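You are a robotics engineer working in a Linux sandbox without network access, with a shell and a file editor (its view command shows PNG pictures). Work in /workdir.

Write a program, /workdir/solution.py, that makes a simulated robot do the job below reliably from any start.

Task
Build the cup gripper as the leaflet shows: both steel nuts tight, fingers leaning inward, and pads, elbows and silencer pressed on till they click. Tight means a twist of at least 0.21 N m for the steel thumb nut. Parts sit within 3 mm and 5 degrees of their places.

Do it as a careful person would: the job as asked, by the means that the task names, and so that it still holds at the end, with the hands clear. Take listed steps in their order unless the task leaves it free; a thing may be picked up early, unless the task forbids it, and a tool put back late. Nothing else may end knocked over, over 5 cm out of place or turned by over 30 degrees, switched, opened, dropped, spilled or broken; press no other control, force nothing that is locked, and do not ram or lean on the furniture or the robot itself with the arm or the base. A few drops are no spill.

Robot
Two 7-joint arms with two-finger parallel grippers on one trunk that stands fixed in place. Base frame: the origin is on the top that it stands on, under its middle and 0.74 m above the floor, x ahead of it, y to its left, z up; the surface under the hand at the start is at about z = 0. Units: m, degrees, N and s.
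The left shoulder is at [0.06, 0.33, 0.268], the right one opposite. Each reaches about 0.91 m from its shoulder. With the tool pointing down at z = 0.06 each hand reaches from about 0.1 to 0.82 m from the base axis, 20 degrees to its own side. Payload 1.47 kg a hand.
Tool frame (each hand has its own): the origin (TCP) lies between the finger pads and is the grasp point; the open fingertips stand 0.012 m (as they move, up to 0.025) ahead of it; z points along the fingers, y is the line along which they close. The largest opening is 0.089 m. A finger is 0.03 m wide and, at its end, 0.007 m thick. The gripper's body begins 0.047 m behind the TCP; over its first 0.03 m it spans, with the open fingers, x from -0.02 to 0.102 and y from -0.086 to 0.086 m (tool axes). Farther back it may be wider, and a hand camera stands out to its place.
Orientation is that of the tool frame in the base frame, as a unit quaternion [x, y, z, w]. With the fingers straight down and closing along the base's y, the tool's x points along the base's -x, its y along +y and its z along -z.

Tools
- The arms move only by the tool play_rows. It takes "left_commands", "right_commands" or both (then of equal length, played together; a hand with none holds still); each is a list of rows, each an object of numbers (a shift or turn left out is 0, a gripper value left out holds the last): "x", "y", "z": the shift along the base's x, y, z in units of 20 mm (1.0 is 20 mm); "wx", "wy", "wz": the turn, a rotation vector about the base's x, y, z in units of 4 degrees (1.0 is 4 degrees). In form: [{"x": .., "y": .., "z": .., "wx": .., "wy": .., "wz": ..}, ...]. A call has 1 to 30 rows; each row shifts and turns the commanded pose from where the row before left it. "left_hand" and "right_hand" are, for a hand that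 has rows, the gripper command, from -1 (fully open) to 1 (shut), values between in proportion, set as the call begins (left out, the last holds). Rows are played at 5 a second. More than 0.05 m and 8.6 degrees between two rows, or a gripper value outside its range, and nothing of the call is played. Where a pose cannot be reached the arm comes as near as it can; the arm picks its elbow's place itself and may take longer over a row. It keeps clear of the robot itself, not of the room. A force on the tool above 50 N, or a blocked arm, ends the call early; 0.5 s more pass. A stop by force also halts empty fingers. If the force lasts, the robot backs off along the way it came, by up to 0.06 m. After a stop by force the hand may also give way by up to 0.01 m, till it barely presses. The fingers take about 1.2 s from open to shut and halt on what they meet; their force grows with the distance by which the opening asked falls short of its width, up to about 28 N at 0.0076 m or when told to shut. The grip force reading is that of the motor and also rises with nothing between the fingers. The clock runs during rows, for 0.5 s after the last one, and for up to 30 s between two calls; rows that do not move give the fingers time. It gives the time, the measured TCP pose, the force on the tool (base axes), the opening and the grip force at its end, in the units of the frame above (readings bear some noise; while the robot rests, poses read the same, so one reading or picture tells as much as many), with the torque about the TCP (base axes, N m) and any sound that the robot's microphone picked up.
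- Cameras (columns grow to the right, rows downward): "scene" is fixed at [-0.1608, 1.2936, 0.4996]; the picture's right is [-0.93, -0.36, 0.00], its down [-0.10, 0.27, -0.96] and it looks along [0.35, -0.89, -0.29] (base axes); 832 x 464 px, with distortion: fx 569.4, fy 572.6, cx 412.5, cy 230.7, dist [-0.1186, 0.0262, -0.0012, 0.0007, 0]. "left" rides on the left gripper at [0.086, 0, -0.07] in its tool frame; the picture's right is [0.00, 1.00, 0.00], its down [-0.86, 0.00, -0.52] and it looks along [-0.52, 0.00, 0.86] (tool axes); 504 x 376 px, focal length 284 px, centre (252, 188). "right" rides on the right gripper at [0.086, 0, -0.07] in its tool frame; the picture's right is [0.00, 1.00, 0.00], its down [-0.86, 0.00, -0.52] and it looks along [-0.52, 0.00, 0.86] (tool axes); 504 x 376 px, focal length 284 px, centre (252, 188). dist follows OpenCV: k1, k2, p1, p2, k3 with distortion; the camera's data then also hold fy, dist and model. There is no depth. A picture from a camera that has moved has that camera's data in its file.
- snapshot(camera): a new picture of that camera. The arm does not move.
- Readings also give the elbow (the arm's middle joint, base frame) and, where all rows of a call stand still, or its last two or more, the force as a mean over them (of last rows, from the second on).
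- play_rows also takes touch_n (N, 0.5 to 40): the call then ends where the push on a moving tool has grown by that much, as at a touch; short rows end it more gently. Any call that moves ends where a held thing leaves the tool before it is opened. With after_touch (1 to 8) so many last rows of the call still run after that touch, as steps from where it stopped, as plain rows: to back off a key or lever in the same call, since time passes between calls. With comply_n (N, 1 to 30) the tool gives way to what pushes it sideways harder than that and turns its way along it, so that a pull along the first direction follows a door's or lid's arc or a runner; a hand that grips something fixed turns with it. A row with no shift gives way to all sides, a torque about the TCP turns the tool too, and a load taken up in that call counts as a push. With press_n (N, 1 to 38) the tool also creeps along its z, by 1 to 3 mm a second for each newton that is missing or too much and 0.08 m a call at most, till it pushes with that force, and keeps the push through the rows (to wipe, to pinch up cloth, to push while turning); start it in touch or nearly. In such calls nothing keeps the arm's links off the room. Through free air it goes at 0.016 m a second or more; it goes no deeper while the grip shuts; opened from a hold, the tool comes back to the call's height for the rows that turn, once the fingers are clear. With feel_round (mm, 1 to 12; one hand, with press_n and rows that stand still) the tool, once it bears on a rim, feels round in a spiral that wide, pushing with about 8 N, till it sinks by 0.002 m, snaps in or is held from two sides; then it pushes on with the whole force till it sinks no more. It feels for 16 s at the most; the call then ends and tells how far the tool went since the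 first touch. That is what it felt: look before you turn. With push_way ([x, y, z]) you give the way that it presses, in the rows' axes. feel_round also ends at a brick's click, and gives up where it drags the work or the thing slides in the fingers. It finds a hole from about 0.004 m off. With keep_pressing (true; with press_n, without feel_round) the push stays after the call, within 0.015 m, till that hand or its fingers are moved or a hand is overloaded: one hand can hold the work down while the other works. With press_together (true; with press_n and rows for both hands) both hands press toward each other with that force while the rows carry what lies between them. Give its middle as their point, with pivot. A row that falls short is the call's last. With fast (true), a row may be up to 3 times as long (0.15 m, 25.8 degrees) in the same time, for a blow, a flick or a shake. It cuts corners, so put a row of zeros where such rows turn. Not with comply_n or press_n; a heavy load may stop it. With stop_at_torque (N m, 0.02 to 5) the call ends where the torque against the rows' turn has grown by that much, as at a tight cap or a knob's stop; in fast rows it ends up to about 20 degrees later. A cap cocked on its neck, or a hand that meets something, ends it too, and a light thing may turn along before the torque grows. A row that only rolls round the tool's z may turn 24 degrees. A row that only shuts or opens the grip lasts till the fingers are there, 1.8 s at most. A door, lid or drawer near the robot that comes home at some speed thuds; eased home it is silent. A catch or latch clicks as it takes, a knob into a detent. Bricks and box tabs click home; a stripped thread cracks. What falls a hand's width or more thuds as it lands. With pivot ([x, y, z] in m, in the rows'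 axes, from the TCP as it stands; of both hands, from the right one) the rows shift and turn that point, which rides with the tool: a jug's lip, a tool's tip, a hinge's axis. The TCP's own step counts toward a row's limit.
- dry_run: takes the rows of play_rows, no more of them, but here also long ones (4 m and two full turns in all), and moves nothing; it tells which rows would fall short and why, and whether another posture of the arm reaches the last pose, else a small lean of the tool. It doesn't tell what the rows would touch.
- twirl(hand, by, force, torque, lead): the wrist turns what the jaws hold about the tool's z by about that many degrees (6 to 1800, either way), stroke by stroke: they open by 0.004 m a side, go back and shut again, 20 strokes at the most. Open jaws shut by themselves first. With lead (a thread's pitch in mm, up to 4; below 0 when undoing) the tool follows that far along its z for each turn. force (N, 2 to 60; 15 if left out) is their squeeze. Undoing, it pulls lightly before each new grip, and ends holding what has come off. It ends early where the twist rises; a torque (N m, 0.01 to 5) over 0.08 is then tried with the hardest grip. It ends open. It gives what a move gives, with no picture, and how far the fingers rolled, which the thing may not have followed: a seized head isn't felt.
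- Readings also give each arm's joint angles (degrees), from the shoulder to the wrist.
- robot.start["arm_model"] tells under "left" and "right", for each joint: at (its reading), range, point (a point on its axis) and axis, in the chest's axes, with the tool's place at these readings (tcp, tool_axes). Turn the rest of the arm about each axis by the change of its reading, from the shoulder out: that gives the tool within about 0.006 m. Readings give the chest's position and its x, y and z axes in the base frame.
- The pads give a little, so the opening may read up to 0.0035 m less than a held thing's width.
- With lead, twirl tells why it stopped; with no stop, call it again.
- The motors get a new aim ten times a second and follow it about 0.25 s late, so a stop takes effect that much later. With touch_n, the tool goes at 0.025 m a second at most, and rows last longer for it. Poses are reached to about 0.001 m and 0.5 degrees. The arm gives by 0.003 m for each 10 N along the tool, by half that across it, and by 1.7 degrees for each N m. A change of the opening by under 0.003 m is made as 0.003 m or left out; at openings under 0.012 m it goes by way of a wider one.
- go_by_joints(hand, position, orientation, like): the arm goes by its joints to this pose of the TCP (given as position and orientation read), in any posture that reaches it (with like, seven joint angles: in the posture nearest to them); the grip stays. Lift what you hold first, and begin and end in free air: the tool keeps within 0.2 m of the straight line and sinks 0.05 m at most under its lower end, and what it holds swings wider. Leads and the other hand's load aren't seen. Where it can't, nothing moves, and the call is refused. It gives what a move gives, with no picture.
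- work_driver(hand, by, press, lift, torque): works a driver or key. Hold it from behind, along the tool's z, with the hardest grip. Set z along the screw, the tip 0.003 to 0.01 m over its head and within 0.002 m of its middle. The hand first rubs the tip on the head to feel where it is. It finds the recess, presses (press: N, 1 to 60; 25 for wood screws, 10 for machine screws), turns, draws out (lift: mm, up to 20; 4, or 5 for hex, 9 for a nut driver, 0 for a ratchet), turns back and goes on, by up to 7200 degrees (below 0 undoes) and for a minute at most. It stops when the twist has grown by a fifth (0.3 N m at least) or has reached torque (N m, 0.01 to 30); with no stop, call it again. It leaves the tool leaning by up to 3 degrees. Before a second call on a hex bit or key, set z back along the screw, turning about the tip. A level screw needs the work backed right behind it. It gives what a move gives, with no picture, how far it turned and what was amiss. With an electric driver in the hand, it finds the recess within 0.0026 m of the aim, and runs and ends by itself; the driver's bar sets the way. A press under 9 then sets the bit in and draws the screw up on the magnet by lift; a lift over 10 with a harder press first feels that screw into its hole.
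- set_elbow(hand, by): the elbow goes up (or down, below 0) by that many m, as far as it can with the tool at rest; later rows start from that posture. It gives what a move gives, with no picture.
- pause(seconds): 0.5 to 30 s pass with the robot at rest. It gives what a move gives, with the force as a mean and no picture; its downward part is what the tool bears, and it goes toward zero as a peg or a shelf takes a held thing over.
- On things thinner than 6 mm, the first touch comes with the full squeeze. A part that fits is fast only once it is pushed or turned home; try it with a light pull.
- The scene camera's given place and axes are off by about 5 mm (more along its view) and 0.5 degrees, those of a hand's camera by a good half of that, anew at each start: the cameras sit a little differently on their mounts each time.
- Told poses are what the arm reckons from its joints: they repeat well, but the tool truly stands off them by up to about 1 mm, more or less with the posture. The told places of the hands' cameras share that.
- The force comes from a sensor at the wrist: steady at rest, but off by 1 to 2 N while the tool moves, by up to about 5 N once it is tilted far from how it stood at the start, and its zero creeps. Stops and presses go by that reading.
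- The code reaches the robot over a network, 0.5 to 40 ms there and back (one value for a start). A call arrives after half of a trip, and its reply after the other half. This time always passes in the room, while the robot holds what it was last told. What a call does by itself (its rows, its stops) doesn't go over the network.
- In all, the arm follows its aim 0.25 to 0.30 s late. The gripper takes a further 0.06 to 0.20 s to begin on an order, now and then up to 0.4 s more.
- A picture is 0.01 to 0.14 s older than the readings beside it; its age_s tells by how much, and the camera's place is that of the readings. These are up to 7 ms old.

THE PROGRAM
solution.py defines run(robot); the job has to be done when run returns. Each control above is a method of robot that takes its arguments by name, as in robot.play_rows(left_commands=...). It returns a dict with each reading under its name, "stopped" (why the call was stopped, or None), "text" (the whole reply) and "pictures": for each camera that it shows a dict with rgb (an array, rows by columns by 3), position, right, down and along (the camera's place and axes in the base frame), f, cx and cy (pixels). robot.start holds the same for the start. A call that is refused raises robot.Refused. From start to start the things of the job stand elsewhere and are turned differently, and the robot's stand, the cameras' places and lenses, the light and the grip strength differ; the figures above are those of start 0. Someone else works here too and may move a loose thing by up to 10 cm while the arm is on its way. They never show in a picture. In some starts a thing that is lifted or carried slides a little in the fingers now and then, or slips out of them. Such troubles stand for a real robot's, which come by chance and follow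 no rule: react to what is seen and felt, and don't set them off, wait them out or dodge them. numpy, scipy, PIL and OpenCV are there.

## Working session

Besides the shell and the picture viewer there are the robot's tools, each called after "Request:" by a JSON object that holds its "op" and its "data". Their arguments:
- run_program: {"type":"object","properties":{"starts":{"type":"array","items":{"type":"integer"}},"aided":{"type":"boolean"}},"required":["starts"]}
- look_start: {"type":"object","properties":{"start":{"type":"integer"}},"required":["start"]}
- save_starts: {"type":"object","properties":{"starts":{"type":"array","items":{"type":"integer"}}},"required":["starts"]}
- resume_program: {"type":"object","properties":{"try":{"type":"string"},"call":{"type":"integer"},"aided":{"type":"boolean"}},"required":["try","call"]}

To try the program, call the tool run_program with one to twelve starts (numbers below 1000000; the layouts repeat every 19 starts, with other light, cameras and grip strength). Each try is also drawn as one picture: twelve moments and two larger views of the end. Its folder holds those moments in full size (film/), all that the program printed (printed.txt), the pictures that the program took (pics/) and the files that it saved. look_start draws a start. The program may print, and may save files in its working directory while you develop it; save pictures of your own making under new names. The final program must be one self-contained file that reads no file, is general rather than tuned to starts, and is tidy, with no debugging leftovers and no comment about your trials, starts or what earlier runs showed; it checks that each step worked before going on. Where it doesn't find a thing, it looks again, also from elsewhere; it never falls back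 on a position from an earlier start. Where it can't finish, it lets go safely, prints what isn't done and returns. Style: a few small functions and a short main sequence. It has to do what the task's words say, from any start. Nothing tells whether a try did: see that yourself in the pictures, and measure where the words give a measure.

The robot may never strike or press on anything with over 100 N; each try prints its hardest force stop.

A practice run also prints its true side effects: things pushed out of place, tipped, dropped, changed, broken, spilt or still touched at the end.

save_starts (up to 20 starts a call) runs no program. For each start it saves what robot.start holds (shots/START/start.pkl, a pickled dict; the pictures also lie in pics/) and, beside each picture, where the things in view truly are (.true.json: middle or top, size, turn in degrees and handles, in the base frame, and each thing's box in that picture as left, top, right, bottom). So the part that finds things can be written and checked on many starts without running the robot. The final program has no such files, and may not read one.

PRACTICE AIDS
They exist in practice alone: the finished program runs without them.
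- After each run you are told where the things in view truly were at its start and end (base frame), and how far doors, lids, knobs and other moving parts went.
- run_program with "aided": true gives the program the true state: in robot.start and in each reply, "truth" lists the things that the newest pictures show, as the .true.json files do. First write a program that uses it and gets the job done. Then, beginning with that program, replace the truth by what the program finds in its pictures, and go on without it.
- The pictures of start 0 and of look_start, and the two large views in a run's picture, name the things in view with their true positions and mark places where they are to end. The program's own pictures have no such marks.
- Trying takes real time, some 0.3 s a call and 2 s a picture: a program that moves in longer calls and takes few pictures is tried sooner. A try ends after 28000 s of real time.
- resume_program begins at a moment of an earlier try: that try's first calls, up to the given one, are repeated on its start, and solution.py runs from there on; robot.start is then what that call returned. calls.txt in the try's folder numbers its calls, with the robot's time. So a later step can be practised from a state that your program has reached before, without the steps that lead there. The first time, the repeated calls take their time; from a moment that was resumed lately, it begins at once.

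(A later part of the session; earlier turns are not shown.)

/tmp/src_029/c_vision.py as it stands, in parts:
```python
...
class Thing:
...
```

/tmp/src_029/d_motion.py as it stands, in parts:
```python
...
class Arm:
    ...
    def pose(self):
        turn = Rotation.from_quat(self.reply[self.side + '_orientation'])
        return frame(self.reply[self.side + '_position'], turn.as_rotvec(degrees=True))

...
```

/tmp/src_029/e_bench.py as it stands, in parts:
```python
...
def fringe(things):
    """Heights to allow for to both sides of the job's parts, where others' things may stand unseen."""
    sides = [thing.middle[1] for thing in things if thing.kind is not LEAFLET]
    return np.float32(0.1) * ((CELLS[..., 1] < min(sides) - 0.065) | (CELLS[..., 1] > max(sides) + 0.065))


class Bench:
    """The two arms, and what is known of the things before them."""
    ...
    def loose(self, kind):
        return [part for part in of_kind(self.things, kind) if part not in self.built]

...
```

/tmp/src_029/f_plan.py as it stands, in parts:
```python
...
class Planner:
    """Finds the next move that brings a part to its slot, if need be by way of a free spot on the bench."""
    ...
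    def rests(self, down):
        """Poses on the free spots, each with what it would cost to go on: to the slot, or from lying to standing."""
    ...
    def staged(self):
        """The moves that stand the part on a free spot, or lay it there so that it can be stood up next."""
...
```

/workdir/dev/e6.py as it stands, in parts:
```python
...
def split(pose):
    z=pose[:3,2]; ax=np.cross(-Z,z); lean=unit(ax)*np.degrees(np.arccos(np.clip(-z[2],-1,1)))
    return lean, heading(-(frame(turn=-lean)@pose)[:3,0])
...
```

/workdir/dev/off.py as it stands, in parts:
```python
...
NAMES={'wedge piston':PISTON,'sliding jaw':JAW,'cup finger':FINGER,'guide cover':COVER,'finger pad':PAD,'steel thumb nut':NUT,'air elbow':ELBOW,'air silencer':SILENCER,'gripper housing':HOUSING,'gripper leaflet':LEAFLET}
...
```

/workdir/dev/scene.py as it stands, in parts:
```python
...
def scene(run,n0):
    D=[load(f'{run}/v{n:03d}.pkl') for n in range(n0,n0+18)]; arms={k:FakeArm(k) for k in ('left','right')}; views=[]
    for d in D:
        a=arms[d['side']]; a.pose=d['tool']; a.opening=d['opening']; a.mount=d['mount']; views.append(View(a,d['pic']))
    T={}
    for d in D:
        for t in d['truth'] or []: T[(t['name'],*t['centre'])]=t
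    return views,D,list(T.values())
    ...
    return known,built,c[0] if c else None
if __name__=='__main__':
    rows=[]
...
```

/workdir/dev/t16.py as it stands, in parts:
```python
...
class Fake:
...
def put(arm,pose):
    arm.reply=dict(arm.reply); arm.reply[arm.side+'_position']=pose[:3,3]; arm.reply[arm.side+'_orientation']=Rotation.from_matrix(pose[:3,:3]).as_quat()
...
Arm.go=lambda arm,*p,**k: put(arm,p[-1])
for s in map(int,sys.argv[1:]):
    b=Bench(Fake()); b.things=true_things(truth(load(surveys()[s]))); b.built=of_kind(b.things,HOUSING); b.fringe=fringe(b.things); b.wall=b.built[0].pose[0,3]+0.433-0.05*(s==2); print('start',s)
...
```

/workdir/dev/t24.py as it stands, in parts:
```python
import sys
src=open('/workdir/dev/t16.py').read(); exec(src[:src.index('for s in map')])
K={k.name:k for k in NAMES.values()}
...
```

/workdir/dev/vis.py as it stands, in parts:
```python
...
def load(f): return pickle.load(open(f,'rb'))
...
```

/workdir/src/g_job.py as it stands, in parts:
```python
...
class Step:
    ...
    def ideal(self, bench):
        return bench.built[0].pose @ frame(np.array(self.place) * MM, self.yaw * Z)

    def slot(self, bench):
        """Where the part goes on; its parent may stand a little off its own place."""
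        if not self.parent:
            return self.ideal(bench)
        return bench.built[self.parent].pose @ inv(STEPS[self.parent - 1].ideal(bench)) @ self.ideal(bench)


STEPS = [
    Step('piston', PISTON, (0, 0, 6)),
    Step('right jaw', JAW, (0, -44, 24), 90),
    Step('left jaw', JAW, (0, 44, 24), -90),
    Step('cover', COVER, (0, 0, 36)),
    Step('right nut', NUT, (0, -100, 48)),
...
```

View /tmp/a.png

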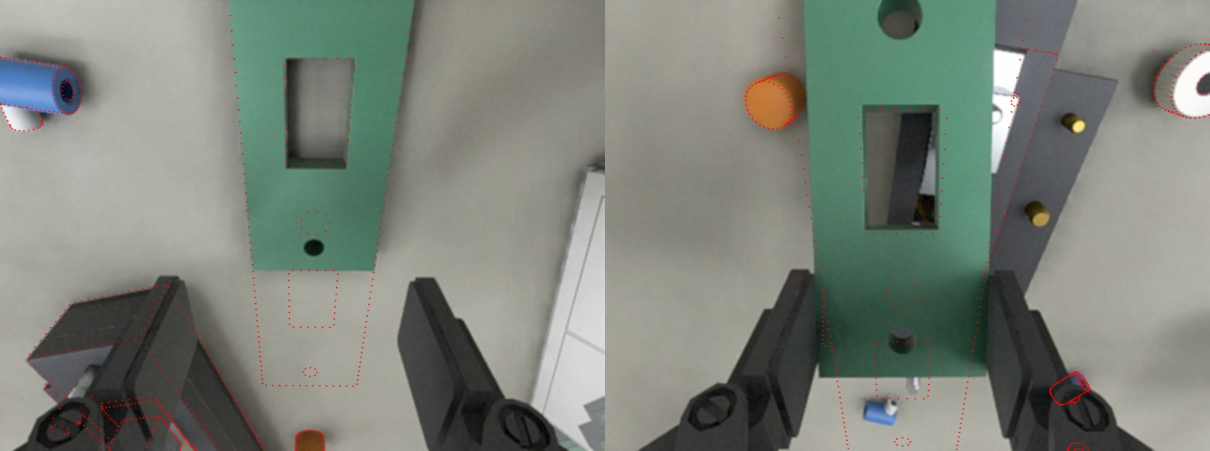

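Request:
{"op": "run_program", "data": {"starts": [38,44,46,47,48,49,50,51], "aided": true}}

```text
start 38: the program ran to its end; ended at 3026 s after 1452 calls; force stops 2, the hardest at 50 N; side effects: none; picture: runs/033_start38/film.png
truly, at the start (base frame, m): wedge piston middle [0.397, 0.438, 0.024], turned -155.0 degrees; sliding jaw middle [0.162, 0.008, 0.021], turned 101.0 degrees; cup finger middle [0.395, -0.035, 0.038], turned 47.0 degrees; sliding jaw middle [0.445, -0.237, 0.021], turned 122.0 degrees; cup finger middle [0.15, 0.24, 0.038], turned 120.0 degrees; guide cover middle [0.391, 0.18, 0.006], turned 91.0 degrees; finger pad middle [0.45, -0.155, 0.013], turned -9.0 degrees; finger pad middle [0.07, -0.155, 0.013], turned 40.0 degrees; steel thumb nut middle [0.286, -0.097, 0.011], turned 131.0 degrees; air elbow middle [0.194, 0.233, 0.007], turned 171.0 degrees; steel thumb nut middle [0.354, -0.102, 0.011], turned -20.0 degrees; air elbow middle [0.483, 0.407, 0.007], turned -142.0 degrees; air silencer middle [0.308, 0.433, 0.01], turned -114.0 degrees; gripper leaflet middle [0.592, 0.116, 0.133], turned -89.0 degrees; gripper housing middle [0.288, 0.185, 0.032], turned -90.0 degrees; cavity half middle [0.342, 0.587, 0.044], turned -90.0 degrees
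truly, at the end (base frame, m): wedge piston middle [0.307, 0.186, 0.03], turned 117.0 degrees; sliding jaw middle [0.307, 0.227, 0.045], turned 90.0 degrees; cup finger middle [0.311, 0.157, 0.098], turned -81.0 degrees; sliding jaw middle [0.307, 0.148, 0.045], turned -90.0 degrees; cup finger middle [0.394, 0.035, 0.011], turned -132.0 degrees; guide cover middle [0.307, 0.186, 0.042], turned 90.0 degrees; finger pad middle [0.399, 0.081, 0.011], turned 69.0 degrees; finger pad middle [0.234, -0.16, 0.013], turned 61.0 degrees; steel thumb nut middle [0.307, 0.286, 0.058], turned -104.0 degrees; air elbow middle [0.267, 0.082, 0.014], turned -61.0 degrees; steel thumb nut middle [0.308, 0.086, 0.066], turned -64.0 degrees; air elbow middle [0.259, 0.156, 0.023], turned -121.0 degrees; air silencer middle [0.257, 0.185, 0.034], turned 136.0 degrees; cavity half middle [0.342, 0.587, 0.044], turned -90.0 degrees; cavity half middle [0.342, 0.662, 0.044], turned 90.0 degrees; cavity half middle [0.437, 0.587, 0.044], turned -90.0 degrees
right nut: forced drop
right nut: the right nut does not go on
left nut: forced drop
silencer: forced drop
right elbow: forced drop
left elbow: forced drop
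right finger: forced drop
left finger: stopped in row 23 (left hand): the force on the tool passed its limit at 50 N (the readings are from after the stop); the commanded pose is now the measured one
left finger: no arm can carry the finger
left finger: no arm can carry the finger
left finger: no arm can carry the finger
left finger: no arm can carry the finger
right pad: forced drop
right pad: the right pad does not go on
The gripper is built.

start 44: the program ran to its end; ended at 2818 s after 1477 calls; force stops 0; side effects: none; picture: runs/033_start44/film.png
truly, at the start (base frame, m): wedge piston middle [0.244, 0.386, 0.024], turned 170.0 degrees; sliding jaw middle [0.177, -0.116, 0.021], turned -91.0 degrees; cup finger middle [0.123, -0.032, 0.038], turned 176.0 degrees; sliding jaw middle [0.234, -0.236, 0.021], turned 4.0 degrees; cup finger middle [0.081, -0.105, 0.038], turned -142.0 degrees; guide cover middle [0.371, 0.082, 0.006], turned 76.0 degrees; finger pad middle [0.426, -0.064, 0.013], turned -24.0 degrees; finger pad middle [0.369, -0.221, 0.013], turned -57.0 degrees; steel thumb nut middle [0.354, -0.118, 0.011], turned -79.0 degrees; air elbow middle [0.296, 0.269, 0.007], turned 151.0 degrees; steel thumb nut middle [0.249, -0.122, 0.011], turned -113.0 degrees; air elbow middle [0.229, 0.23, 0.007], turned -107.0 degrees; air silencer middle [0.091, 0.181, 0.01], turned -85.0 degrees; gripper leaflet middle [0.57, 0.124, 0.133], turned -87.0 degrees; cavity half middle [0.387, 0.486, 0.044], turned -90.0 degrees; cavity half middle [0.292, 0.486, 0.044], turned -90.0 degrees
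truly, at the end (base frame, m): wedge piston middle [0.257, 0.085, 0.03], turned 126.0 degrees; sliding jaw middle [0.257, 0.125, 0.045], turned 90.0 degrees; cup finger middle [0.257, 0.042, 0.092], turned -91.0 degrees; sliding jaw middle [0.257, 0.045, 0.045], turned -90.0 degrees; cup finger middle [0.257, 0.127, 0.092], turned 90.0 degrees; guide cover middle [0.257, 0.085, 0.042], turned 90.0 degrees; finger pad middle [0.297, 0.095, 0.011], turned 174.0 degrees; finger pad middle [0.257, 0.05, 0.125], turned -12.0 degrees; steel thumb nut middle [0.365, 0.047, 0.011], turned 143.0 degrees; air elbow middle [0.203, 0.037, 0.03], turned -90.0 degrees; steel thumb nut middle [0.257, -0.015, 0.066], turned -165.0 degrees; air elbow middle [0.32, 0.109, 0.007], turned -100.0 degrees; air silencer middle [0.207, 0.085, 0.034], turned -149.0 degrees; cavity half middle [0.292, 0.562, 0.044], turned 90.0 degrees; guide bush middle [0.357, 0.675, 0.05], turned -90.0 degrees; core pin middle [0.357, 0.725, 0.072], turned -90.0 degrees
right jaw: the jaw is not where it was
right nut: forced drop
right nut: the right nut does not go on
left nut: forced drop
left nut: no arm can carry the nut
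silencer: forced drop
right elbow: forced drop
left elbow: forced drop
left elbow: no arm can carry the elbow
right finger: forced drop
left finger: forced drop
right pad: forced drop
left pad: forced drop
left pad: no arm can carry the pad
The gripper is built.

start 46: the program ran to its end; ended at 3385 s after 1611 calls; force stops 0; side effects: none; picture: runs/033_start46/film.png
truly, at the start (base frame, m): wedge piston middle [0.3, 0.289, 0.024], turned 124.0 degrees; sliding jaw middle [0.37, -0.145, 0.021], turned 9.0 degrees; cup finger middle [0.293, -0.263, 0.038], turned -10.0 degrees; sliding jaw middle [0.215, -0.288, 0.021], turned 114.0 degrees; cup finger middle [0.167, -0.053, 0.038], turned 77.0 degrees; guide cover middle [0.354, 0.106, 0.006], turned -84.0 degrees; finger pad middle [0.257, -0.192, 0.013], turned 77.0 degrees; finger pad middle [0.304, -0.054, 0.013], turned -160.0 degrees; air elbow middle [0.355, 0.292, 0.007], turned 53.0 degrees; steel thumb nut middle [0.231, -0.063, 0.011], turned -57.0 degrees; air elbow middle [0.442, 0.275, 0.007], turned 103.0 degrees; air silencer middle [0.343, 0.368, 0.01], turned 121.0 degrees; cavity half middle [0.387, 0.536, 0.044], turned -90.0 degrees; gripper leaflet middle [0.563, 0.024, 0.133], turned -91.0 degrees; cavity half middle [0.387, 0.612, 0.044], turned 90.0 degrees; cavity half middle [0.292, 0.536, 0.044], turned -90.0 degrees
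truly, at the end (base frame, m): sliding jaw middle [0.257, 0.094, 0.045], turned -90.0 degrees; cup finger middle [0.256, 0.177, 0.092], turned 90.0 degrees; sliding jaw middle [0.257, 0.174, 0.045], turned 90.0 degrees; cup finger middle [0.257, 0.092, 0.092], turned -90.0 degrees; guide cover middle [0.257, 0.136, 0.042], turned -90.0 degrees; finger pad middle [0.284, 0.007, 0.017], turned 95.0 degrees; finger pad middle [0.257, 0.1, 0.125], turned 174.0 degrees; steel thumb nut middle [0.257, 0.035, 0.058], turned -106.0 degrees; air elbow middle [0.214, 0.184, 0.038], turned -89.0 degrees; steel thumb nut middle [0.257, 0.235, 0.058], turned -175.0 degrees; air elbow middle [0.203, 0.087, 0.03], turned -90.0 degrees; air silencer middle [0.28, 0.145, 0.066], turned -150.0 degrees; cavity half middle [0.292, 0.612, 0.044], turned 90.0 degrees; cavity half middle [0.292, 0.536, 0.044], turned -90.0 degrees; cavity half middle [0.387, 0.612, 0.044], turned 90.0 degrees; cavity half middle [0.387, 0.536, 0.044], turned -90.0 degrees
right nut: forced drop
left nut: forced drop
silencer: forced drop
silencer: no arm can carry the silencer
right elbow: stopped in row 19 (left hand): the held thing left the tool; the commanded pose is now the measured one
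right elbow: stopped in row 9 (left hand): the held thing left the tool; the commanded pose is now the measured one
left elbow: forced drop
right finger: forced drop
left finger: forced drop
right pad: forced drop
left pad: no arm can carry the pad
left pad: no arm can carry the pad
left pad: no arm can carry the pad
left pad: no arm can carry the pad
left pad: no arm can carry the pad
The gripper is built.

start 47: the program ran to its end; ended at 2936 s after 1308 calls; force stops 0; side effects: none; picture: runs/033_start47/film.png
truly, at the start (base frame, m): wedge piston middle [0.471, 0.205, 0.024], turned -70.0 degrees; sliding jaw middle [0.262, -0.19, 0.021], turned -97.0 degrees; cup finger middle [0.383, -0.102, 0.038], turned -78.0 degrees; sliding jaw middle [0.369, -0.249, 0.021], turned -47.0 degrees; cup finger middle [0.176, -0.252, 0.038], turned -45.0 degrees; guide cover middle [0.348, 0.084, 0.006], turned 98.0 degrees; finger pad middle [0.485, -0.345, 0.013], turned -132.0 degrees; finger pad middle [0.227, -0.327, 0.013], turned 113.0 degrees; steel thumb nut middle [0.381, -0.402, 0.011], turned 61.0 degrees; air elbow middle [0.202, -0.168, 0.007], turned 60.0 degrees; steel thumb nut middle [0.106, -0.171, 0.011], turned -126.0 degrees; air elbow middle [0.147, -0.011, 0.007], turned 107.0 degrees; air silencer middle [0.323, 0.303, 0.01], turned 12.0 degrees; gripper leaflet middle [0.565, -0.091, 0.133], turned -87.0 degrees; gripper housing middle [0.238, 0.035, 0.032], turned -90.0 degrees; cavity half middle [0.387, 0.437, 0.044], turned -90.0 degrees
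truly, at the end (base frame, m): wedge piston middle [0.256, 0.036, 0.03], turned -126.0 degrees; sliding jaw middle [0.255, -0.004, 0.045], turned -91.0 degrees; cup finger middle [0.256, 0.077, 0.092], turned 89.0 degrees; sliding jaw middle [0.256, 0.074, 0.045], turned 89.0 degrees; cup finger middle [0.255, -0.007, 0.092], turned -90.0 degrees; guide cover middle [0.255, 0.035, 0.042], turned 89.0 degrees; finger pad middle [0.255, 0.002, 0.125], turned 27.0 degrees; finger pad middle [0.389, -0.089, 0.013], turned -63.0 degrees; steel thumb nut middle [0.343, 0.083, 0.011], turned -35.0 degrees; air elbow middle [0.271, -0.035, 0.056], turned -34.0 degrees; steel thumb nut middle [0.255, -0.064, 0.06], turned -150.0 degrees; air elbow middle [0.297, 0.052, 0.014], turned -82.0 degrees; air silencer middle [0.206, 0.036, 0.034], turned -153.0 degrees; core pin middle [0.357, 0.675, 0.072], turned -90.0 degrees; guide bush middle [0.357, 0.625, 0.05], turned -90.0 degrees; core pin middle [0.357, 0.725, 0.072], turned -90.0 degrees
piston: the piston is not where it was
right nut: forced drop
left nut: forced drop
left nut: no arm can carry the nut
silencer: forced drop
right elbow: forced drop
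left elbow: forced drop
left elbow: no arm can carry the elbow
right finger: forced drop
left finger: forced drop
right pad: forced drop
left pad: forced drop
left pad: no arm can carry the pad
The gripper is built.

start 48: the program ran to its end; ended at 3059 s after 1420 calls; force stops 0; side effects: none; picture: runs/033_start48/film.png
truly, at the start (base frame, m): wedge piston middle [0.366, 0.156, 0.024], turned 62.0 degrees; sliding jaw middle [0.195, -0.176, 0.021], turned 155.0 degrees; cup finger middle [0.215, -0.406, 0.038], turned -124.0 degrees; sliding jaw middle [0.467, -0.391, 0.021], turned 31.0 degrees; cup finger middle [0.122, -0.237, 0.038], turned -66.0 degrees; guide cover middle [0.348, -0.001, 0.006], turned -89.0 degrees; finger pad middle [0.153, -0.109, 0.013], turned 52.0 degrees; finger pad middle [0.416, -0.117, 0.013], turned -173.0 degrees; steel thumb nut middle [0.368, -0.178, 0.011], turned 28.0 degrees; air elbow middle [0.252, 0.146, 0.007], turned 121.0 degrees; steel thumb nut middle [0.329, -0.354, 0.011], turned 113.0 degrees; air elbow middle [0.184, 0.19, 0.007], turned -169.0 degrees; air silencer middle [0.108, 0.016, 0.01], turned -122.0 degrees; gripper leaflet middle [0.565, -0.022, 0.133], turned -90.0 degrees; gripper housing middle [0.238, -0.015, 0.032], turned -90.0 degrees; cavity half middle [0.387, 0.387, 0.044], turned -90.0 degrees
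truly, at the end (base frame, m): wedge piston middle [0.257, -0.015, 0.03], turned 34.0 degrees; sliding jaw middle [0.257, 0.025, 0.045], turned 90.0 degrees; cup finger middle [0.385, -0.102, 0.008], turned 84.0 degrees; sliding jaw middle [0.257, -0.055, 0.045], turned -90.0 degrees; cup finger middle [0.257, -0.058, 0.092], turned -89.0 degrees; guide cover middle [0.257, -0.015, 0.042], turned -90.0 degrees; finger pad middle [0.186, -0.093, 0.011], turned 83.0 degrees; finger pad middle [0.257, -0.049, 0.125], turned -49.0 degrees; steel thumb nut middle [0.257, -0.115, 0.058], turned -75.0 degrees; air elbow middle [0.348, 0.12, 0.007], turned -25.0 degrees; steel thumb nut middle [0.257, 0.085, 0.058], turned -110.0 degrees; air elbow middle [0.203, 0.033, 0.03], turned -90.0 degrees; air silencer middle [0.207, -0.015, 0.034], turned 47.0 degrees; core pin middle [0.357, 0.625, 0.072], turned -90.0 degrees; core pin middle [0.357, 0.675, 0.072], turned -90.0 degrees; guide bush middle [0.357, 0.575, 0.05], turned -90.0 degrees
cover: the fingers met something on the way down to the cover
right nut: forced drop
left nut: forced drop
silencer: forced drop
right elbow: forced drop
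left elbow: forced drop
right finger: forced drop
left finger: no arm can carry the finger
left finger: no arm can carry the finger
left finger: no arm can carry the finger
left finger: no arm can carry the finger
left finger: no arm can carry the finger
right pad: forced drop
The gripper is built.

start 49: the program ran to its end; ended at 2752 s after 1320 calls; force stops 1, the hardest at 50 N; side effects: none; picture: runs/033_start49/film.png
truly, at the start (base frame, m): wedge piston middle [0.397, 0.245, 0.024], turned 24.0 degrees; sliding jaw middle [0.031, -0.205, 0.021], turned -50.0 degrees; cup finger middle [0.253, -0.261, 0.038], turned -91.0 degrees; sliding jaw middle [0.138, -0.006, 0.021], turned -136.0 degrees; cup finger middle [0.1, 0.079, 0.038], turned -57.0 degrees; guide cover middle [0.343, 0.011, 0.006], turned 94.0 degrees; finger pad middle [0.295, -0.215, 0.013], turned -117.0 degrees; finger pad middle [0.238, -0.12, 0.013], turned 97.0 degrees; steel thumb nut middle [0.347, -0.225, 0.011], turned 30.0 degrees; air elbow middle [0.24, 0.234, 0.007], turned 67.0 degrees; steel thumb nut middle [0.425, -0.025, 0.011], turned 23.0 degrees; air elbow middle [0.448, 0.311, 0.007], turned -39.0 degrees; air silencer middle [0.316, 0.227, 0.01], turned 4.0 degrees; cavity half middle [0.387, 0.437, 0.044], turned -90.0 degrees; cavity half middle [0.387, 0.512, 0.044], turned 90.0 degrees; gripper leaflet middle [0.57, -0.019, 0.133], turned -92.0 degrees
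truly, at the end (base frame, m): wedge piston middle [0.257, 0.035, 0.03], turned -5.0 degrees; sliding jaw middle [0.257, 0.076, 0.045], turned 90.0 degrees; cup finger middle [0.281, 0.049, 0.064], turned 88.0 degrees; sliding jaw middle [0.257, -0.004, 0.045], turned -90.0 degrees; cup finger middle [0.257, -0.006, 0.092], turned -90.0 degrees; guide cover middle [0.258, 0.035, 0.042], turned 90.0 degrees; finger pad middle [0.257, 0.002, 0.125], turned -120.0 degrees; finger pad middle [0.199, -0.106, 0.011], turned 104.0 degrees; steel thumb nut middle [0.257, -0.065, 0.058], turned 53.0 degrees; air elbow middle [0.203, 0.083, 0.03], turned -90.0 degrees; steel thumb nut middle [0.37, -0.04, 0.011], turned -156.0 degrees; air elbow middle [0.203, -0.013, 0.03], turned -89.0 degrees; air silencer middle [0.055, 0.039, 0.01], turned 87.0 degrees; core pin middle [0.357, 0.675, 0.072], turned -90.0 degrees; guide bush middle [0.357, 0.625, 0.05], turned -90.0 degrees; core pin middle [0.357, 0.725, 0.072], turned -90.0 degrees
right nut: forced drop
left nut: no arm can carry the nut
left nut: no arm can carry the nut
left nut: no arm can carry the nut
left nut: no arm can carry the nut
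left nut: no arm can carry the nut
silencer: forced drop
silencer: no arm can carry the silencer
right elbow: forced drop
left elbow: forced drop
right finger: forced drop
left finger: forced drop
left finger: stopped in row 18 (left hand): the force on the tool passed its limit at 50 N (the readings are from after the stop); the commanded pose is now the measured one
right pad: forced drop
The gripper is built.

start 50: the program ran to its end; ended at 3052 s after 1464 calls; force stops 0; side effects: none; picture: runs/033_start50/film.png
truly, at the start (base frame, m): wedge piston middle [0.428, 0.289, 0.024], turned 176.0 degrees; sliding jaw middle [0.14, -0.077, 0.021], turned 54.0 degrees; cup finger middle [0.372, 0.111, 0.038], turned -153.0 degrees; sliding jaw middle [0.274, -0.227, 0.021], turned 14.0 degrees; cup finger middle [0.187, -0.227, 0.038], turned 87.0 degrees; guide cover middle [0.387, -0.145, 0.006], turned -87.0 degrees; finger pad middle [0.573, -0.355, 0.013], turned -98.0 degrees; finger pad middle [0.297, -0.441, 0.013], turned -135.0 degrees; steel thumb nut middle [0.362, -0.34, 0.011], turned 20.0 degrees; air elbow middle [0.133, 0.017, 0.007], turned -130.0 degrees; steel thumb nut middle [0.47, -0.089, 0.011], turned 49.0 degrees; air elbow middle [0.412, 0.022, 0.007], turned 49.0 degrees; air silencer middle [0.125, 0.161, 0.01], turned 29.0 degrees; gripper leaflet middle [0.611, -0.054, 0.133], turned -90.0 degrees; gripper housing middle [0.288, -0.015, 0.032], turned -90.0 degrees; cavity half middle [0.342, 0.387, 0.044], turned -90.0 degrees
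truly, at the end (base frame, m): wedge piston middle [0.307, -0.015, 0.03], turned 176.0 degrees; sliding jaw middle [0.307, 0.025, 0.045], turned 90.0 degrees; cup finger middle [0.31, 0.112, 0.008], turned -1.0 degrees; sliding jaw middle [0.307, -0.055, 0.045], turned -90.0 degrees; cup finger middle [0.307, -0.057, 0.092], turned -90.0 degrees; guide cover middle [0.307, -0.015, 0.042], turned -90.0 degrees; finger pad middle [0.307, -0.049, 0.126], turned -50.0 degrees; finger pad middle [0.297, -0.441, 0.013], turned -135.0 degrees; steel thumb nut middle [0.307, -0.115, 0.058], turned 53.0 degrees; air elbow middle [0.253, 0.033, 0.03], turned -89.0 degrees; steel thumb nut middle [0.413, -0.184, 0.015], turned -60.0 degrees; air elbow middle [0.253, -0.063, 0.03], turned -90.0 degrees; air silencer middle [0.231, 0.138, 0.01], turned 24.0 degrees; core pin middle [0.407, 0.625, 0.072], turned -90.0 degrees; core pin middle [0.407, 0.675, 0.072], turned -90.0 degrees; guide bush middle [0.407, 0.575, 0.05], turned -90.0 degrees
right nut: forced drop
left nut: no arm can carry the nut
left nut: no arm can carry the nut
left nut: the fingers met something on the way down to the nut
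left nut: no arm can carry the nut
left nut: no arm can carry the nut
silencer: forced drop
right elbow: forced drop
left elbow: forced drop
right finger: forced drop
left finger: no arm can carry the finger
left finger: no arm can carry the finger
left finger: no arm can carry the finger
left finger: no arm can carry the finger
left finger: no arm can carry the finger
right pad: forced drop
The gripper is built.

start 51: the program ran to its end; ended at 3193 s after 1454 calls; force stops 0; side effects: none; picture: runs/033_start51/film.png
truly, at the start (base frame, m): wedge piston middle [0.294, 0.277, 0.024], turned -112.0 degrees; sliding jaw middle [0.069, -0.198, 0.021], turned 151.0 degrees; cup finger middle [0.086, -0.031, 0.038], turned -154.0 degrees; sliding jaw middle [0.215, -0.303, 0.021], turned 118.0 degrees; cup finger middle [0.309, -0.458, 0.038], turned -113.0 degrees; guide cover middle [0.359, 0.084, 0.006], turned -91.0 degrees; finger pad middle [0.298, -0.314, 0.013], turned -79.0 degrees; finger pad middle [0.443, -0.288, 0.013], turned 24.0 degrees; steel thumb nut middle [0.321, -0.228, 0.011], turned 101.0 degrees; air elbow middle [0.076, 0.052, 0.007], turned 22.0 degrees; steel thumb nut middle [0.372, -0.344, 0.011], turned 54.0 degrees; air elbow middle [0.25, 0.206, 0.007], turned -92.0 degrees; air silencer middle [0.204, 0.261, 0.01], turned -12.0 degrees; gripper leaflet middle [0.526, -0.032, 0.133], turned -95.0 degrees; gripper housing middle [0.238, -0.015, 0.032], turned -90.0 degrees; cavity half middle [0.387, 0.386, 0.044], turned -90.0 degrees
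truly, at the end (base frame, m): wedge piston middle [0.256, -0.018, 0.03], turned -111.0 degrees; sliding jaw middle [0.257, -0.058, 0.045], turned -89.0 degrees; cup finger middle [0.129, -0.068, 0.011], turned -140.0 degrees; sliding jaw middle [0.255, 0.021, 0.045], turned 91.0 degrees; cup finger middle [0.325, -0.076, 0.011], turned -94.0 degrees; guide cover middle [0.256, -0.018, 0.042], turned -89.0 degrees; finger pad middle [0.298, -0.314, 0.013], turned -79.0 degrees; finger pad middle [0.443, -0.288, 0.013], turned 24.0 degrees; steel thumb nut middle [0.275, 0.063, 0.059], turned 136.0 degrees; air elbow middle [0.38, 0.142, 0.007], turned 111.0 degrees; steel thumb nut middle [0.258, -0.118, 0.058], turned 88.0 degrees; air elbow middle [0.3, -0.029, 0.014], turned -95.0 degrees; air silencer middle [0.206, -0.019, 0.034], turned -6.0 degrees; core pin middle [0.357, 0.625, 0.072], turned -90.0 degrees; core pin middle [0.357, 0.675, 0.072], turned -90.0 degrees; guide bush middle [0.357, 0.575, 0.05], turned -90.0 degrees
right jaw: stopped in row 3 (right hand): the held thing left the tool; the commanded pose is now the measured one
right jaw: stopped in row 3 (right hand): the held thing left the tool; the commanded pose is now the measured one
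right nut: forced drop
left nut: forced drop
left nut: no arm can carry the nut
silencer: forced drop
right elbow: stopped in row 21 (left hand): the held thing left the tool; the commanded pose is now the measured one
right elbow: forced drop
right elbow: stopped in row 7 (right hand): the held thing left the tool; the commanded pose is now the measured one
left elbow: no arm can carry the elbow
left elbow: no arm can carry the elbow
left elbow: no arm can carry the elbow
left elbow: no arm can carry the elbow
left elbow: no arm can carry the elbow
right finger: forced drop
right finger: stopped in row 3 (left hand): the held thing left the tool; the commanded pose is now the measured one
left finger: no arm can carry the finger
left finger: no arm can carry the finger
left finger: no arm can carry the finger
left finger: no arm can carry the finger
left finger: no arm can carry the finger
The gripper is built.
```

```bash
cd /workdir && python dev/scene.py '033_start3*' '033_start4[4-7]' && cp /tmp/scene.png /tmp/scene1.png && python dev/scene.py '033_start4[89]' '033_start5*'; grep -h -B4 "passed its limit" runs/033_start*/log.txt | grep -v TROUBLE | cut -c1-230
```

```text
[1986.2 c953]   v181 confirm finger True 0.51 [1.5 1.  0.6] [ 0.  -0.  -5.5]
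[1997.3 c960]   picked True opening 22.0 [ 37 -27  19 162   1  77 -14] elbow
[2010.5 c967]     play_rows {'touch_n': 2} pos [153.3  97.5  68.1] F [-0.1, -0.2, -0.7] open 0.022 | stopped in row 2 (left hand): the force on the tool changed by as much as was asked; the commanded pose now lies on the row's lin
[2010.5 c967]   release [-0.1 -0.9  0.5] [ 34   2  22 146  15  66  16] elbow
[2017.3 c971]     play_rows {} pos [323.1 154.2 150.7] F [0.2, 0.1, 2.8] open 0.0352 | stopped in row 15 (left hand): the force on the tool passed its limit at 50 N (the readings are from after the stop); the commanded pose is now
--
[2232.1 c1063] move finger [534.5 706.9  10.8] left stage [415.6 331.8  10.9] up=False w30 pitch 35 skew 12 cost 20.2 pick [585.4  35.2  31.7  72.9  33.4 -10.3] place [355.6   0.6  31.7 -90.6 -35.    0.4] 1s 2 dry
[2242.5 c1067]   v211 confirm finger True 0.33 [19.2  1.5  0. ] [-10.3 179.7  -0. ]
[2242.5 c1067]   picked False opening 50.0 [ 26  54 -61 106  16  40  76] elbow
[2252.9 c1071] move finger [554.3 708.4  10.8] left stage [412.5 331.9  10.9] up=False w30 pitch 0 skew 0 cost 16.5 pick [604.1  34.8  27.5  55.7   0.    0. ] place [352.5  -0.3  27.6 -89.7   0.    0. ] 1s 2 dry
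[2261.4 c1074]     play_rows {} pos [555.2 676.1  78.2] F [-2.4, -0.8, 3.0] open 0.0441 | stopped in row 23 (left hand): the force on the tool passed its limit at 50 N (the readings are from after the stop); the commanded pose is 
--
[2527.1 c1196]     ELBOW play_rows left [-0.2171, 0.2961, 0.371] [-17.4, -66.9, -104.1, 165.0, -31.9, 31.7, -84.2]
[2527.1 c1197]   v244 confirm finger True 0.54 [-75.1  39.8   4.2] [69.4 68.6 67.8]
[2527.1 c1197]   picked False opening 32.1 [ -17  -67 -104  165  -32   32  -84] elbow
[2535.5 c1201] move finger [197.6 602.9  15.8] left stage [408.9  25.2  15.1] up=False w22 pitch 0 skew 0 cost 13.5 pick [298.1  62.5  28.8  26.1  -0.    0. ] place [419.8 -39.1  28.8 -20.9  -0.   -0. ] 1s 2 dry
[2542.5 c1204]     play_rows {} pos [202.1 597.  116.4] F [-1.7, -2.5, 3.9] open 0.036 | stopped in row 18 (left hand): the force on the tool passed its limit at 50 N (the readings are from after the stop); the commanded pose is n
```

View /tmp/scene1.png

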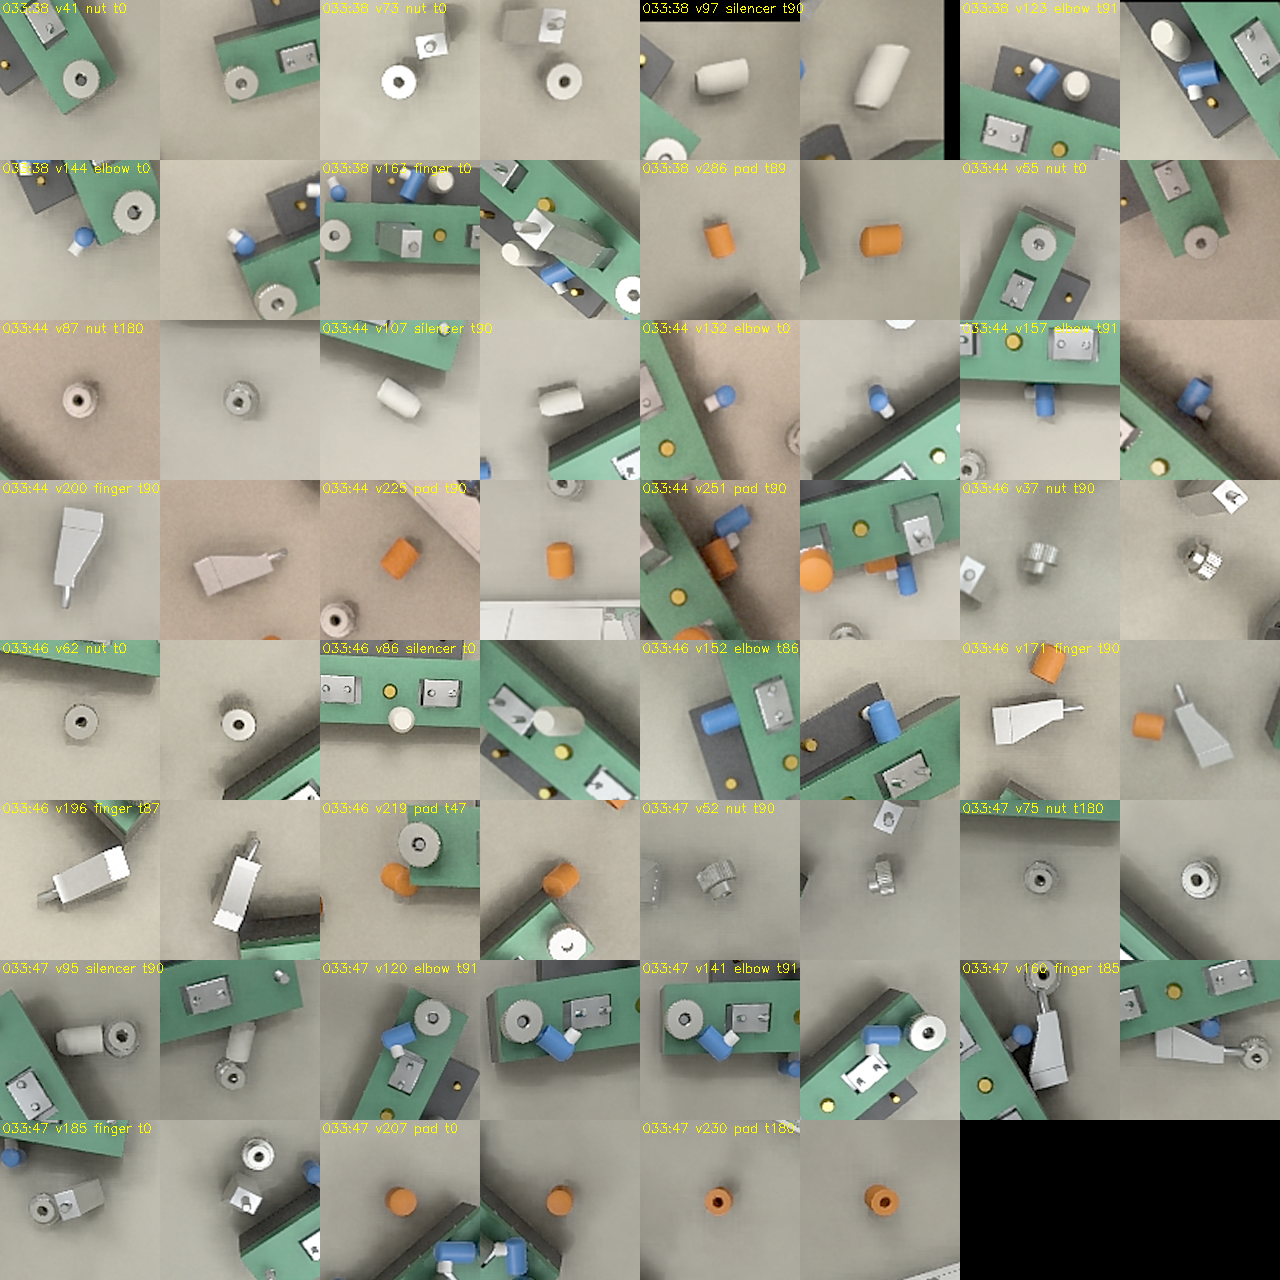

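View /tmp/scene.png

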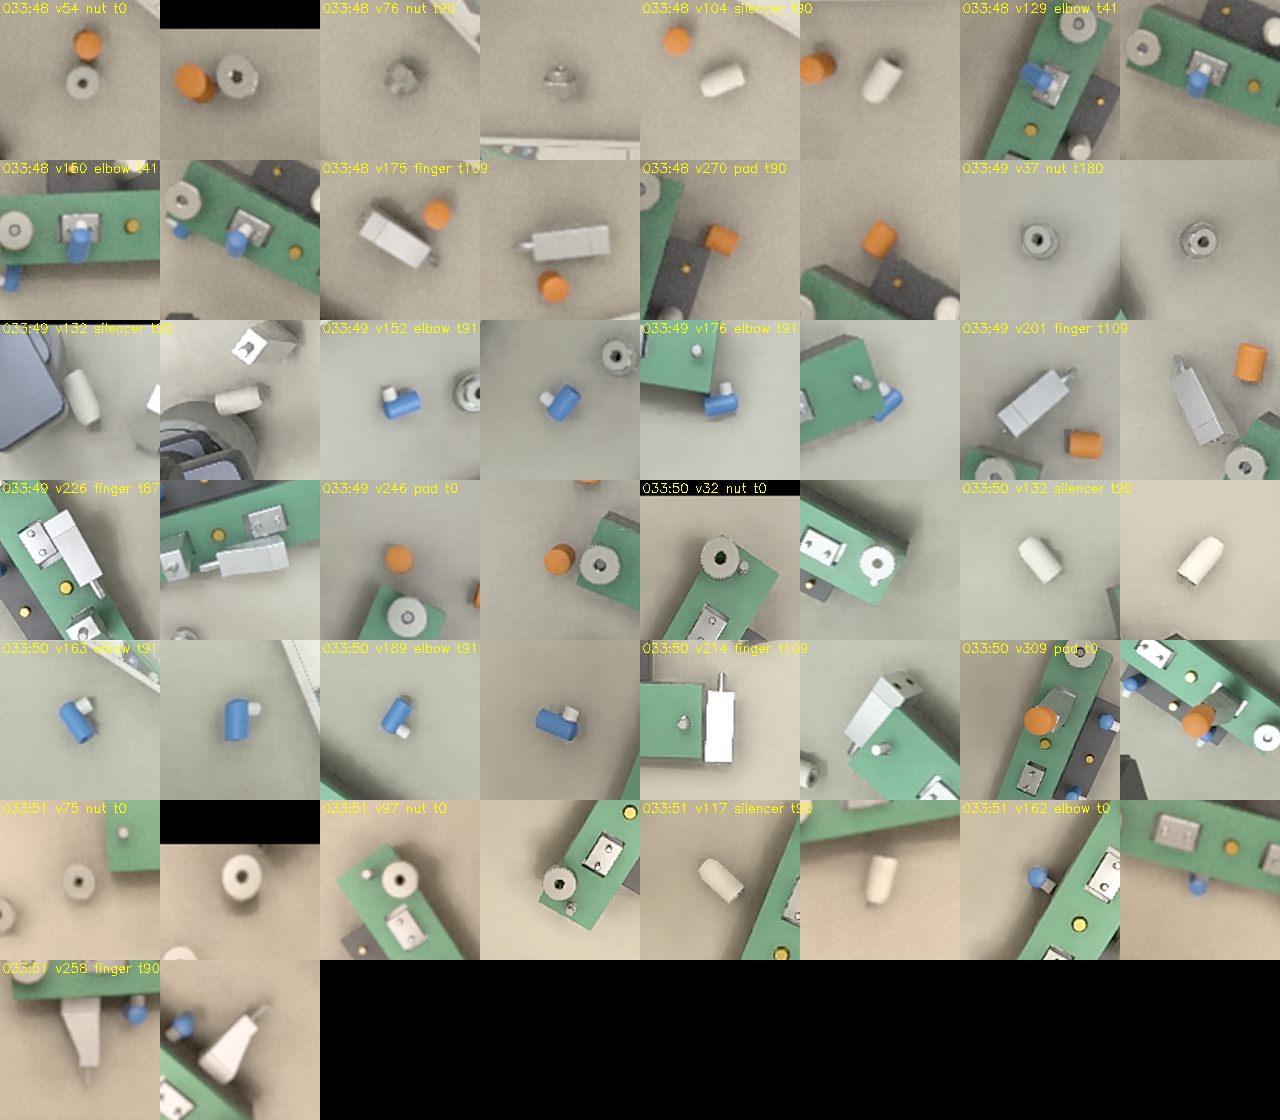

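```bash
cd /workdir
grep -A3 "TRUTH v87" runs/033_start44/log.txt | cut -c1-200;  grep -B1 -A2 "TRUTH v75" runs/033_start47/log.txt | cut -c1-250; grep -A12 "TRUTH v37" runs/033_start49/log.txt | cut -c1-220; grep -A3 "TRUTH v230" runs/033_start47/log.txt | cut -c1-200; sed -n '/===== left nut/,/===== sil/p' runs/033_start50/log.txt | grep -v "survey\|housing" | cut -c1-220; for c in 44:87 47:75 47:230; do grep -B1 "TRUTH v${c#*:} " runs/033_start${c%:*}/log.txt | head -1; done
```

```text
[ 932.1 c480] TRUTH v87 nut [108.1 -42.9  10.6] tilt 180 yaw 147.0 | [   0.1 -100.8   65.6] tilt 0 yaw -165.0
[ 932.1 c480] TROUBLE in choose_move no arm can carry the nut
[ 965.2 c482] RESULT left nut False
[ 968.3 c484] ===== silencer
[1327.7 c447] survey wall 0.688 hous(237,36 0.53) leaf(565,-90 0.82) pad(485,-345 0.65) pad(227,-328 0.74) elbo(147,-11 0.57) elbo(202,-168 0.58) fing(383,-102 0.52) sile(322,303 0.49) fing(177,-253 0.53) nut(339,83 0.51)
[1327.7 c447] TRUTH v75 nut [82.6 47.2 10.8] tilt 180 yaw -33.0 | [  0.4 -99.9  59.6] tilt 0 yaw -150.0
[1327.7 c447] TROUBLE in choose_move no arm can carry the nut
[1360.8 c449] RESULT left nut False
[ 516.2 c286] TRUTH v37 nut [  89.1 -260.4   11.6] tilt 0 yaw 30.0 | [112.5 -75.4  11.6] tilt 180 yaw -156.0
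[ 516.2 c288] move nut [ 346.6 -225.3   10.2] right FINAL w30 pitch 0 skew 0 cost 0.0 pick [305.1  20.1  34.6  -5.6   0.    0. ] place [330.8  53.3  82.5   6.9   0.2   0.1] 0s 2 dry
[ 555.1 c292]   v55 confirm nut True 0.29 [ 0.3  0.1 -0.1] [-0.  0.  0.]
[ 563.8 c299]   picked True opening 28.8 [ 19 -16   1 161   1  35   5] elbow
[ 567.6 c301]   v56 load 0.42 [0.  0.  0.8] [-0.  -0.   0.1]
[ 567.6 c301]   v56 housing 0.70 [-0.2 -0.2 -0.1] [ 0.  -0.3 -0.2] z -0.2
[ 567.6 c301]   seat [257.  -65.   47.7] parent 0.70
[ 573.7 c306]     play_rows {'touch_n': 4} pos [256.9 -64.9  90.8] F [-0.3, 0.0, 1.1] open 0.0288 | stopped in row 5 (right hand): the force on the tool changed by as much as was asked; the commanded pose now lies on the
[ 573.7 c306]   is_on True [-0.2  0.   7. ]
[ 627.1 c307]     twirl  pos [256.7 -64.5  87.2] F [-0.2, -0.4, 0.6] M [0.07, -0.02, -0.01] open 0.0444 | fingers rolled: 900.0 / strokes: 6
[ 688.7 c308]     twirl  pos [256.8 -64.7  83.4] F [0.2, 0.2, 0.8] M [-0.03, 0.04, 0.0] open 0.0444 | fingers rolled: 900.0 / strokes: 6
[ 725.9 c309]     twirl  pos [256.5 -64.9  81.4] F [-0.2, 0.1, 0.9] M [-0.01, -0.03, -0.01] open 0.0444 | fingers rolled: 328.0 / strokes: 4 / stopped: the twist at the wrist rose to the torque asked for
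[ 725.9 c309]   release [-0.7 -0.  -2.4] [  7 -16  50 155  20  37 119] elbow
[2917.8 c1302] TRUTH v230 pad [  0.1 -33.8 125.3] tilt 0 yaw 27.0 | [ 135.  -123.3   13.2] tilt 180 yaw -63.0
[2917.8 c1302] TROUBLE in choose_move no arm can carry the pad
[2929.6 c1304] RESULT left pad False
[ 634.5 c260] ===== left nut
[ 634.5 c260] TROUBLE in choose_move no arm can carry the nut
[ 726.9 c309] TROUBLE in choose_move no arm can carry the nut
[ 837.5 c357] move nut [281.6 610.4  10.7] left stage [400. 254.   0.] up=True w30 pitch 55 skew 0 cost 22.6 pick [351.8  53.9  33.8 -69.4 -51.5 -19.3] place [358.7 -14.4  33.4 134.4  39.3  38.5] 1s 2 dry
[ 876.5 c360]     ELBOW play_rows left [-0.185, 0.4189, 0.412] [8.6, -58.5, -102.1, 155.3, -9.5, 29.8, -97.2]
[ 876.5 c361]   v93 confirm nut True 0.45 [ 0.2  0.1 -0.7] [0. 0. 0.]
[ 880.6 c364]     play_rows {'touch_n': 5} pos [267.9 613.9  48. ] F [0.0, 0.1, 0.5] open 0.0441 | stopped in row 4 (left hand): the force on the tool changed by as much as was asked; the commanded pose now lies on the r
[ 880.6 c364] TROUBLE in pick_up the fingers met something on the way down to the nut
[ 882.1 c365]     ELBOW play_rows left [-0.1829, 0.4389, 0.4012] [13.5, -59.6, -109.1, 154.2, -11.3, 26.1, -99.8]
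[ 972.4 c414] TROUBLE in choose_move no arm can carry the nut
[1083.3 c460] TROUBLE in choose_move no arm can carry the nut
[1116.5 c462] RESULT left nut False
[1119.6 c464] ===== silencer
[ 932.1 c480] survey wall 0.692 hous(238,86 0.48) leaf(570,124 0.87) pad(426,-64 0.60) pad(369,-220 0.58) elbo(228,230 0.53) elbo(295,269 0.56) fing(81,-105 0.56) sile(91,182 0.64) fing(123,-31 0.59) nut(-14,40 0.23) nut(365,43 0.43)
[1327.7 c447] survey wall 0.688 hous(237,36 0.53) leaf(565,-90 0.82) pad(485,-345 0.65) pad(227,-328 0.74) elbo(147,-11 0.57) elbo(202,-168 0.58) fing(383,-102 0.52) sile(322,303 0.49) fing(177,-253 0.53) nut(339,83 0.51)
[2917.8 c1302] survey wall 0.688 hous(236,36 0.57) leaf(565,-90 0.82) nut(343,84 0.49) elbo(296,52 0.46) pad(389,-88 0.54)
```

```bash
cd /workdir && cat > dev/t40.py <<'E'
"""replay choose_move on the state saved with view N of a run"""
import sys
src=open('/workdir/dev/t16.py').read(); exec(src[:src.index('for s in map')])
K={k.name:k for k in NAMES.values()}
def bench_at(run,n):
    d=load(f'{run}/v{n:03d}.pkl'); b=Bench(Fake()); b.things=[Thing(K[k],p,s) for k,p,s in d['things']]; b.built=[b.things[i] for i in d['built']]
    b.fringe=fringe([Thing(K[k],p,s) for k,p,s in load(f'{run}/v019.pkl')['things']]); b.wall=b.built[0].pose[0,3]+0.433
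    for a in b.arms: put(a,a.home)
    return b
if __name__=='__main__':
  for a in sys.argv[1:]:
    r,s,n,name=a.split(':'); b=bench_at(f'/workdir/runs/{r}_start{s}',int(n)); step=[s for s in STEPS if s.kind is K[name]][-1]
    while len(b.built)<STEPS.index(step)+1: st=STEPS[len(b.built)-1]; b.built.append(Thing(st.kind,st.ideal(b)))
    part=b.loose(step.kind)[-1]; pl=Planner(b,part,step.slot(b)); print(a,part.middle,'down',-part.pose[2,:3])
    picks=list(pl.picks(part.pose,(0,20,-20,35,-35,55))); print(' picks',len(picks),'spots',[(s[:2].round(2).tolist(),round(float(c),1)) for s,c in pl.spots],'stands',len(pl.stands),'rests',len(pl.rests(-X)),len(pl.rests(X)),'staged',len(pl.staged()))
    for m in pl.staged()[:3]: print('  ',m.arm.side,m.hold.pitch,m.cost,m.target[:3,3],-m.target[2,:3])
E
python dev/t40.py 033:44:104:nut 033:47:92:nut 033:47:247:pad 033:49:54:nut 033:48:192:finger 033:50:49:nut 033:50:92:nut
```

```text
033:44:104:nut [-0.02  0.03  0.01] down [1. 0. 0.]
 picks 0 spots [([0.19, -0.13], 0.4), ([0.3, -0.12], 0.6), ([0.38, 0.03], 0.7), ([0.38, 0.14], 0.8), ([0.37, 0.35], 0.9), ([0.47, -0.19], 0.9)] stands 72 rests 43 43 staged 0Traceback (most recent call last):
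  File "/workdir/dev/t40.py", line 14, in <module>
    part=b.loose(step.kind)[-1]; pl=Planner(b,part,step.slot(b)); print(a,part.middle,'down',-part.pose[2,:3])
         ~~~~~~~~~~~~~~~~~~^^^^
IndexError: list index out of range
```

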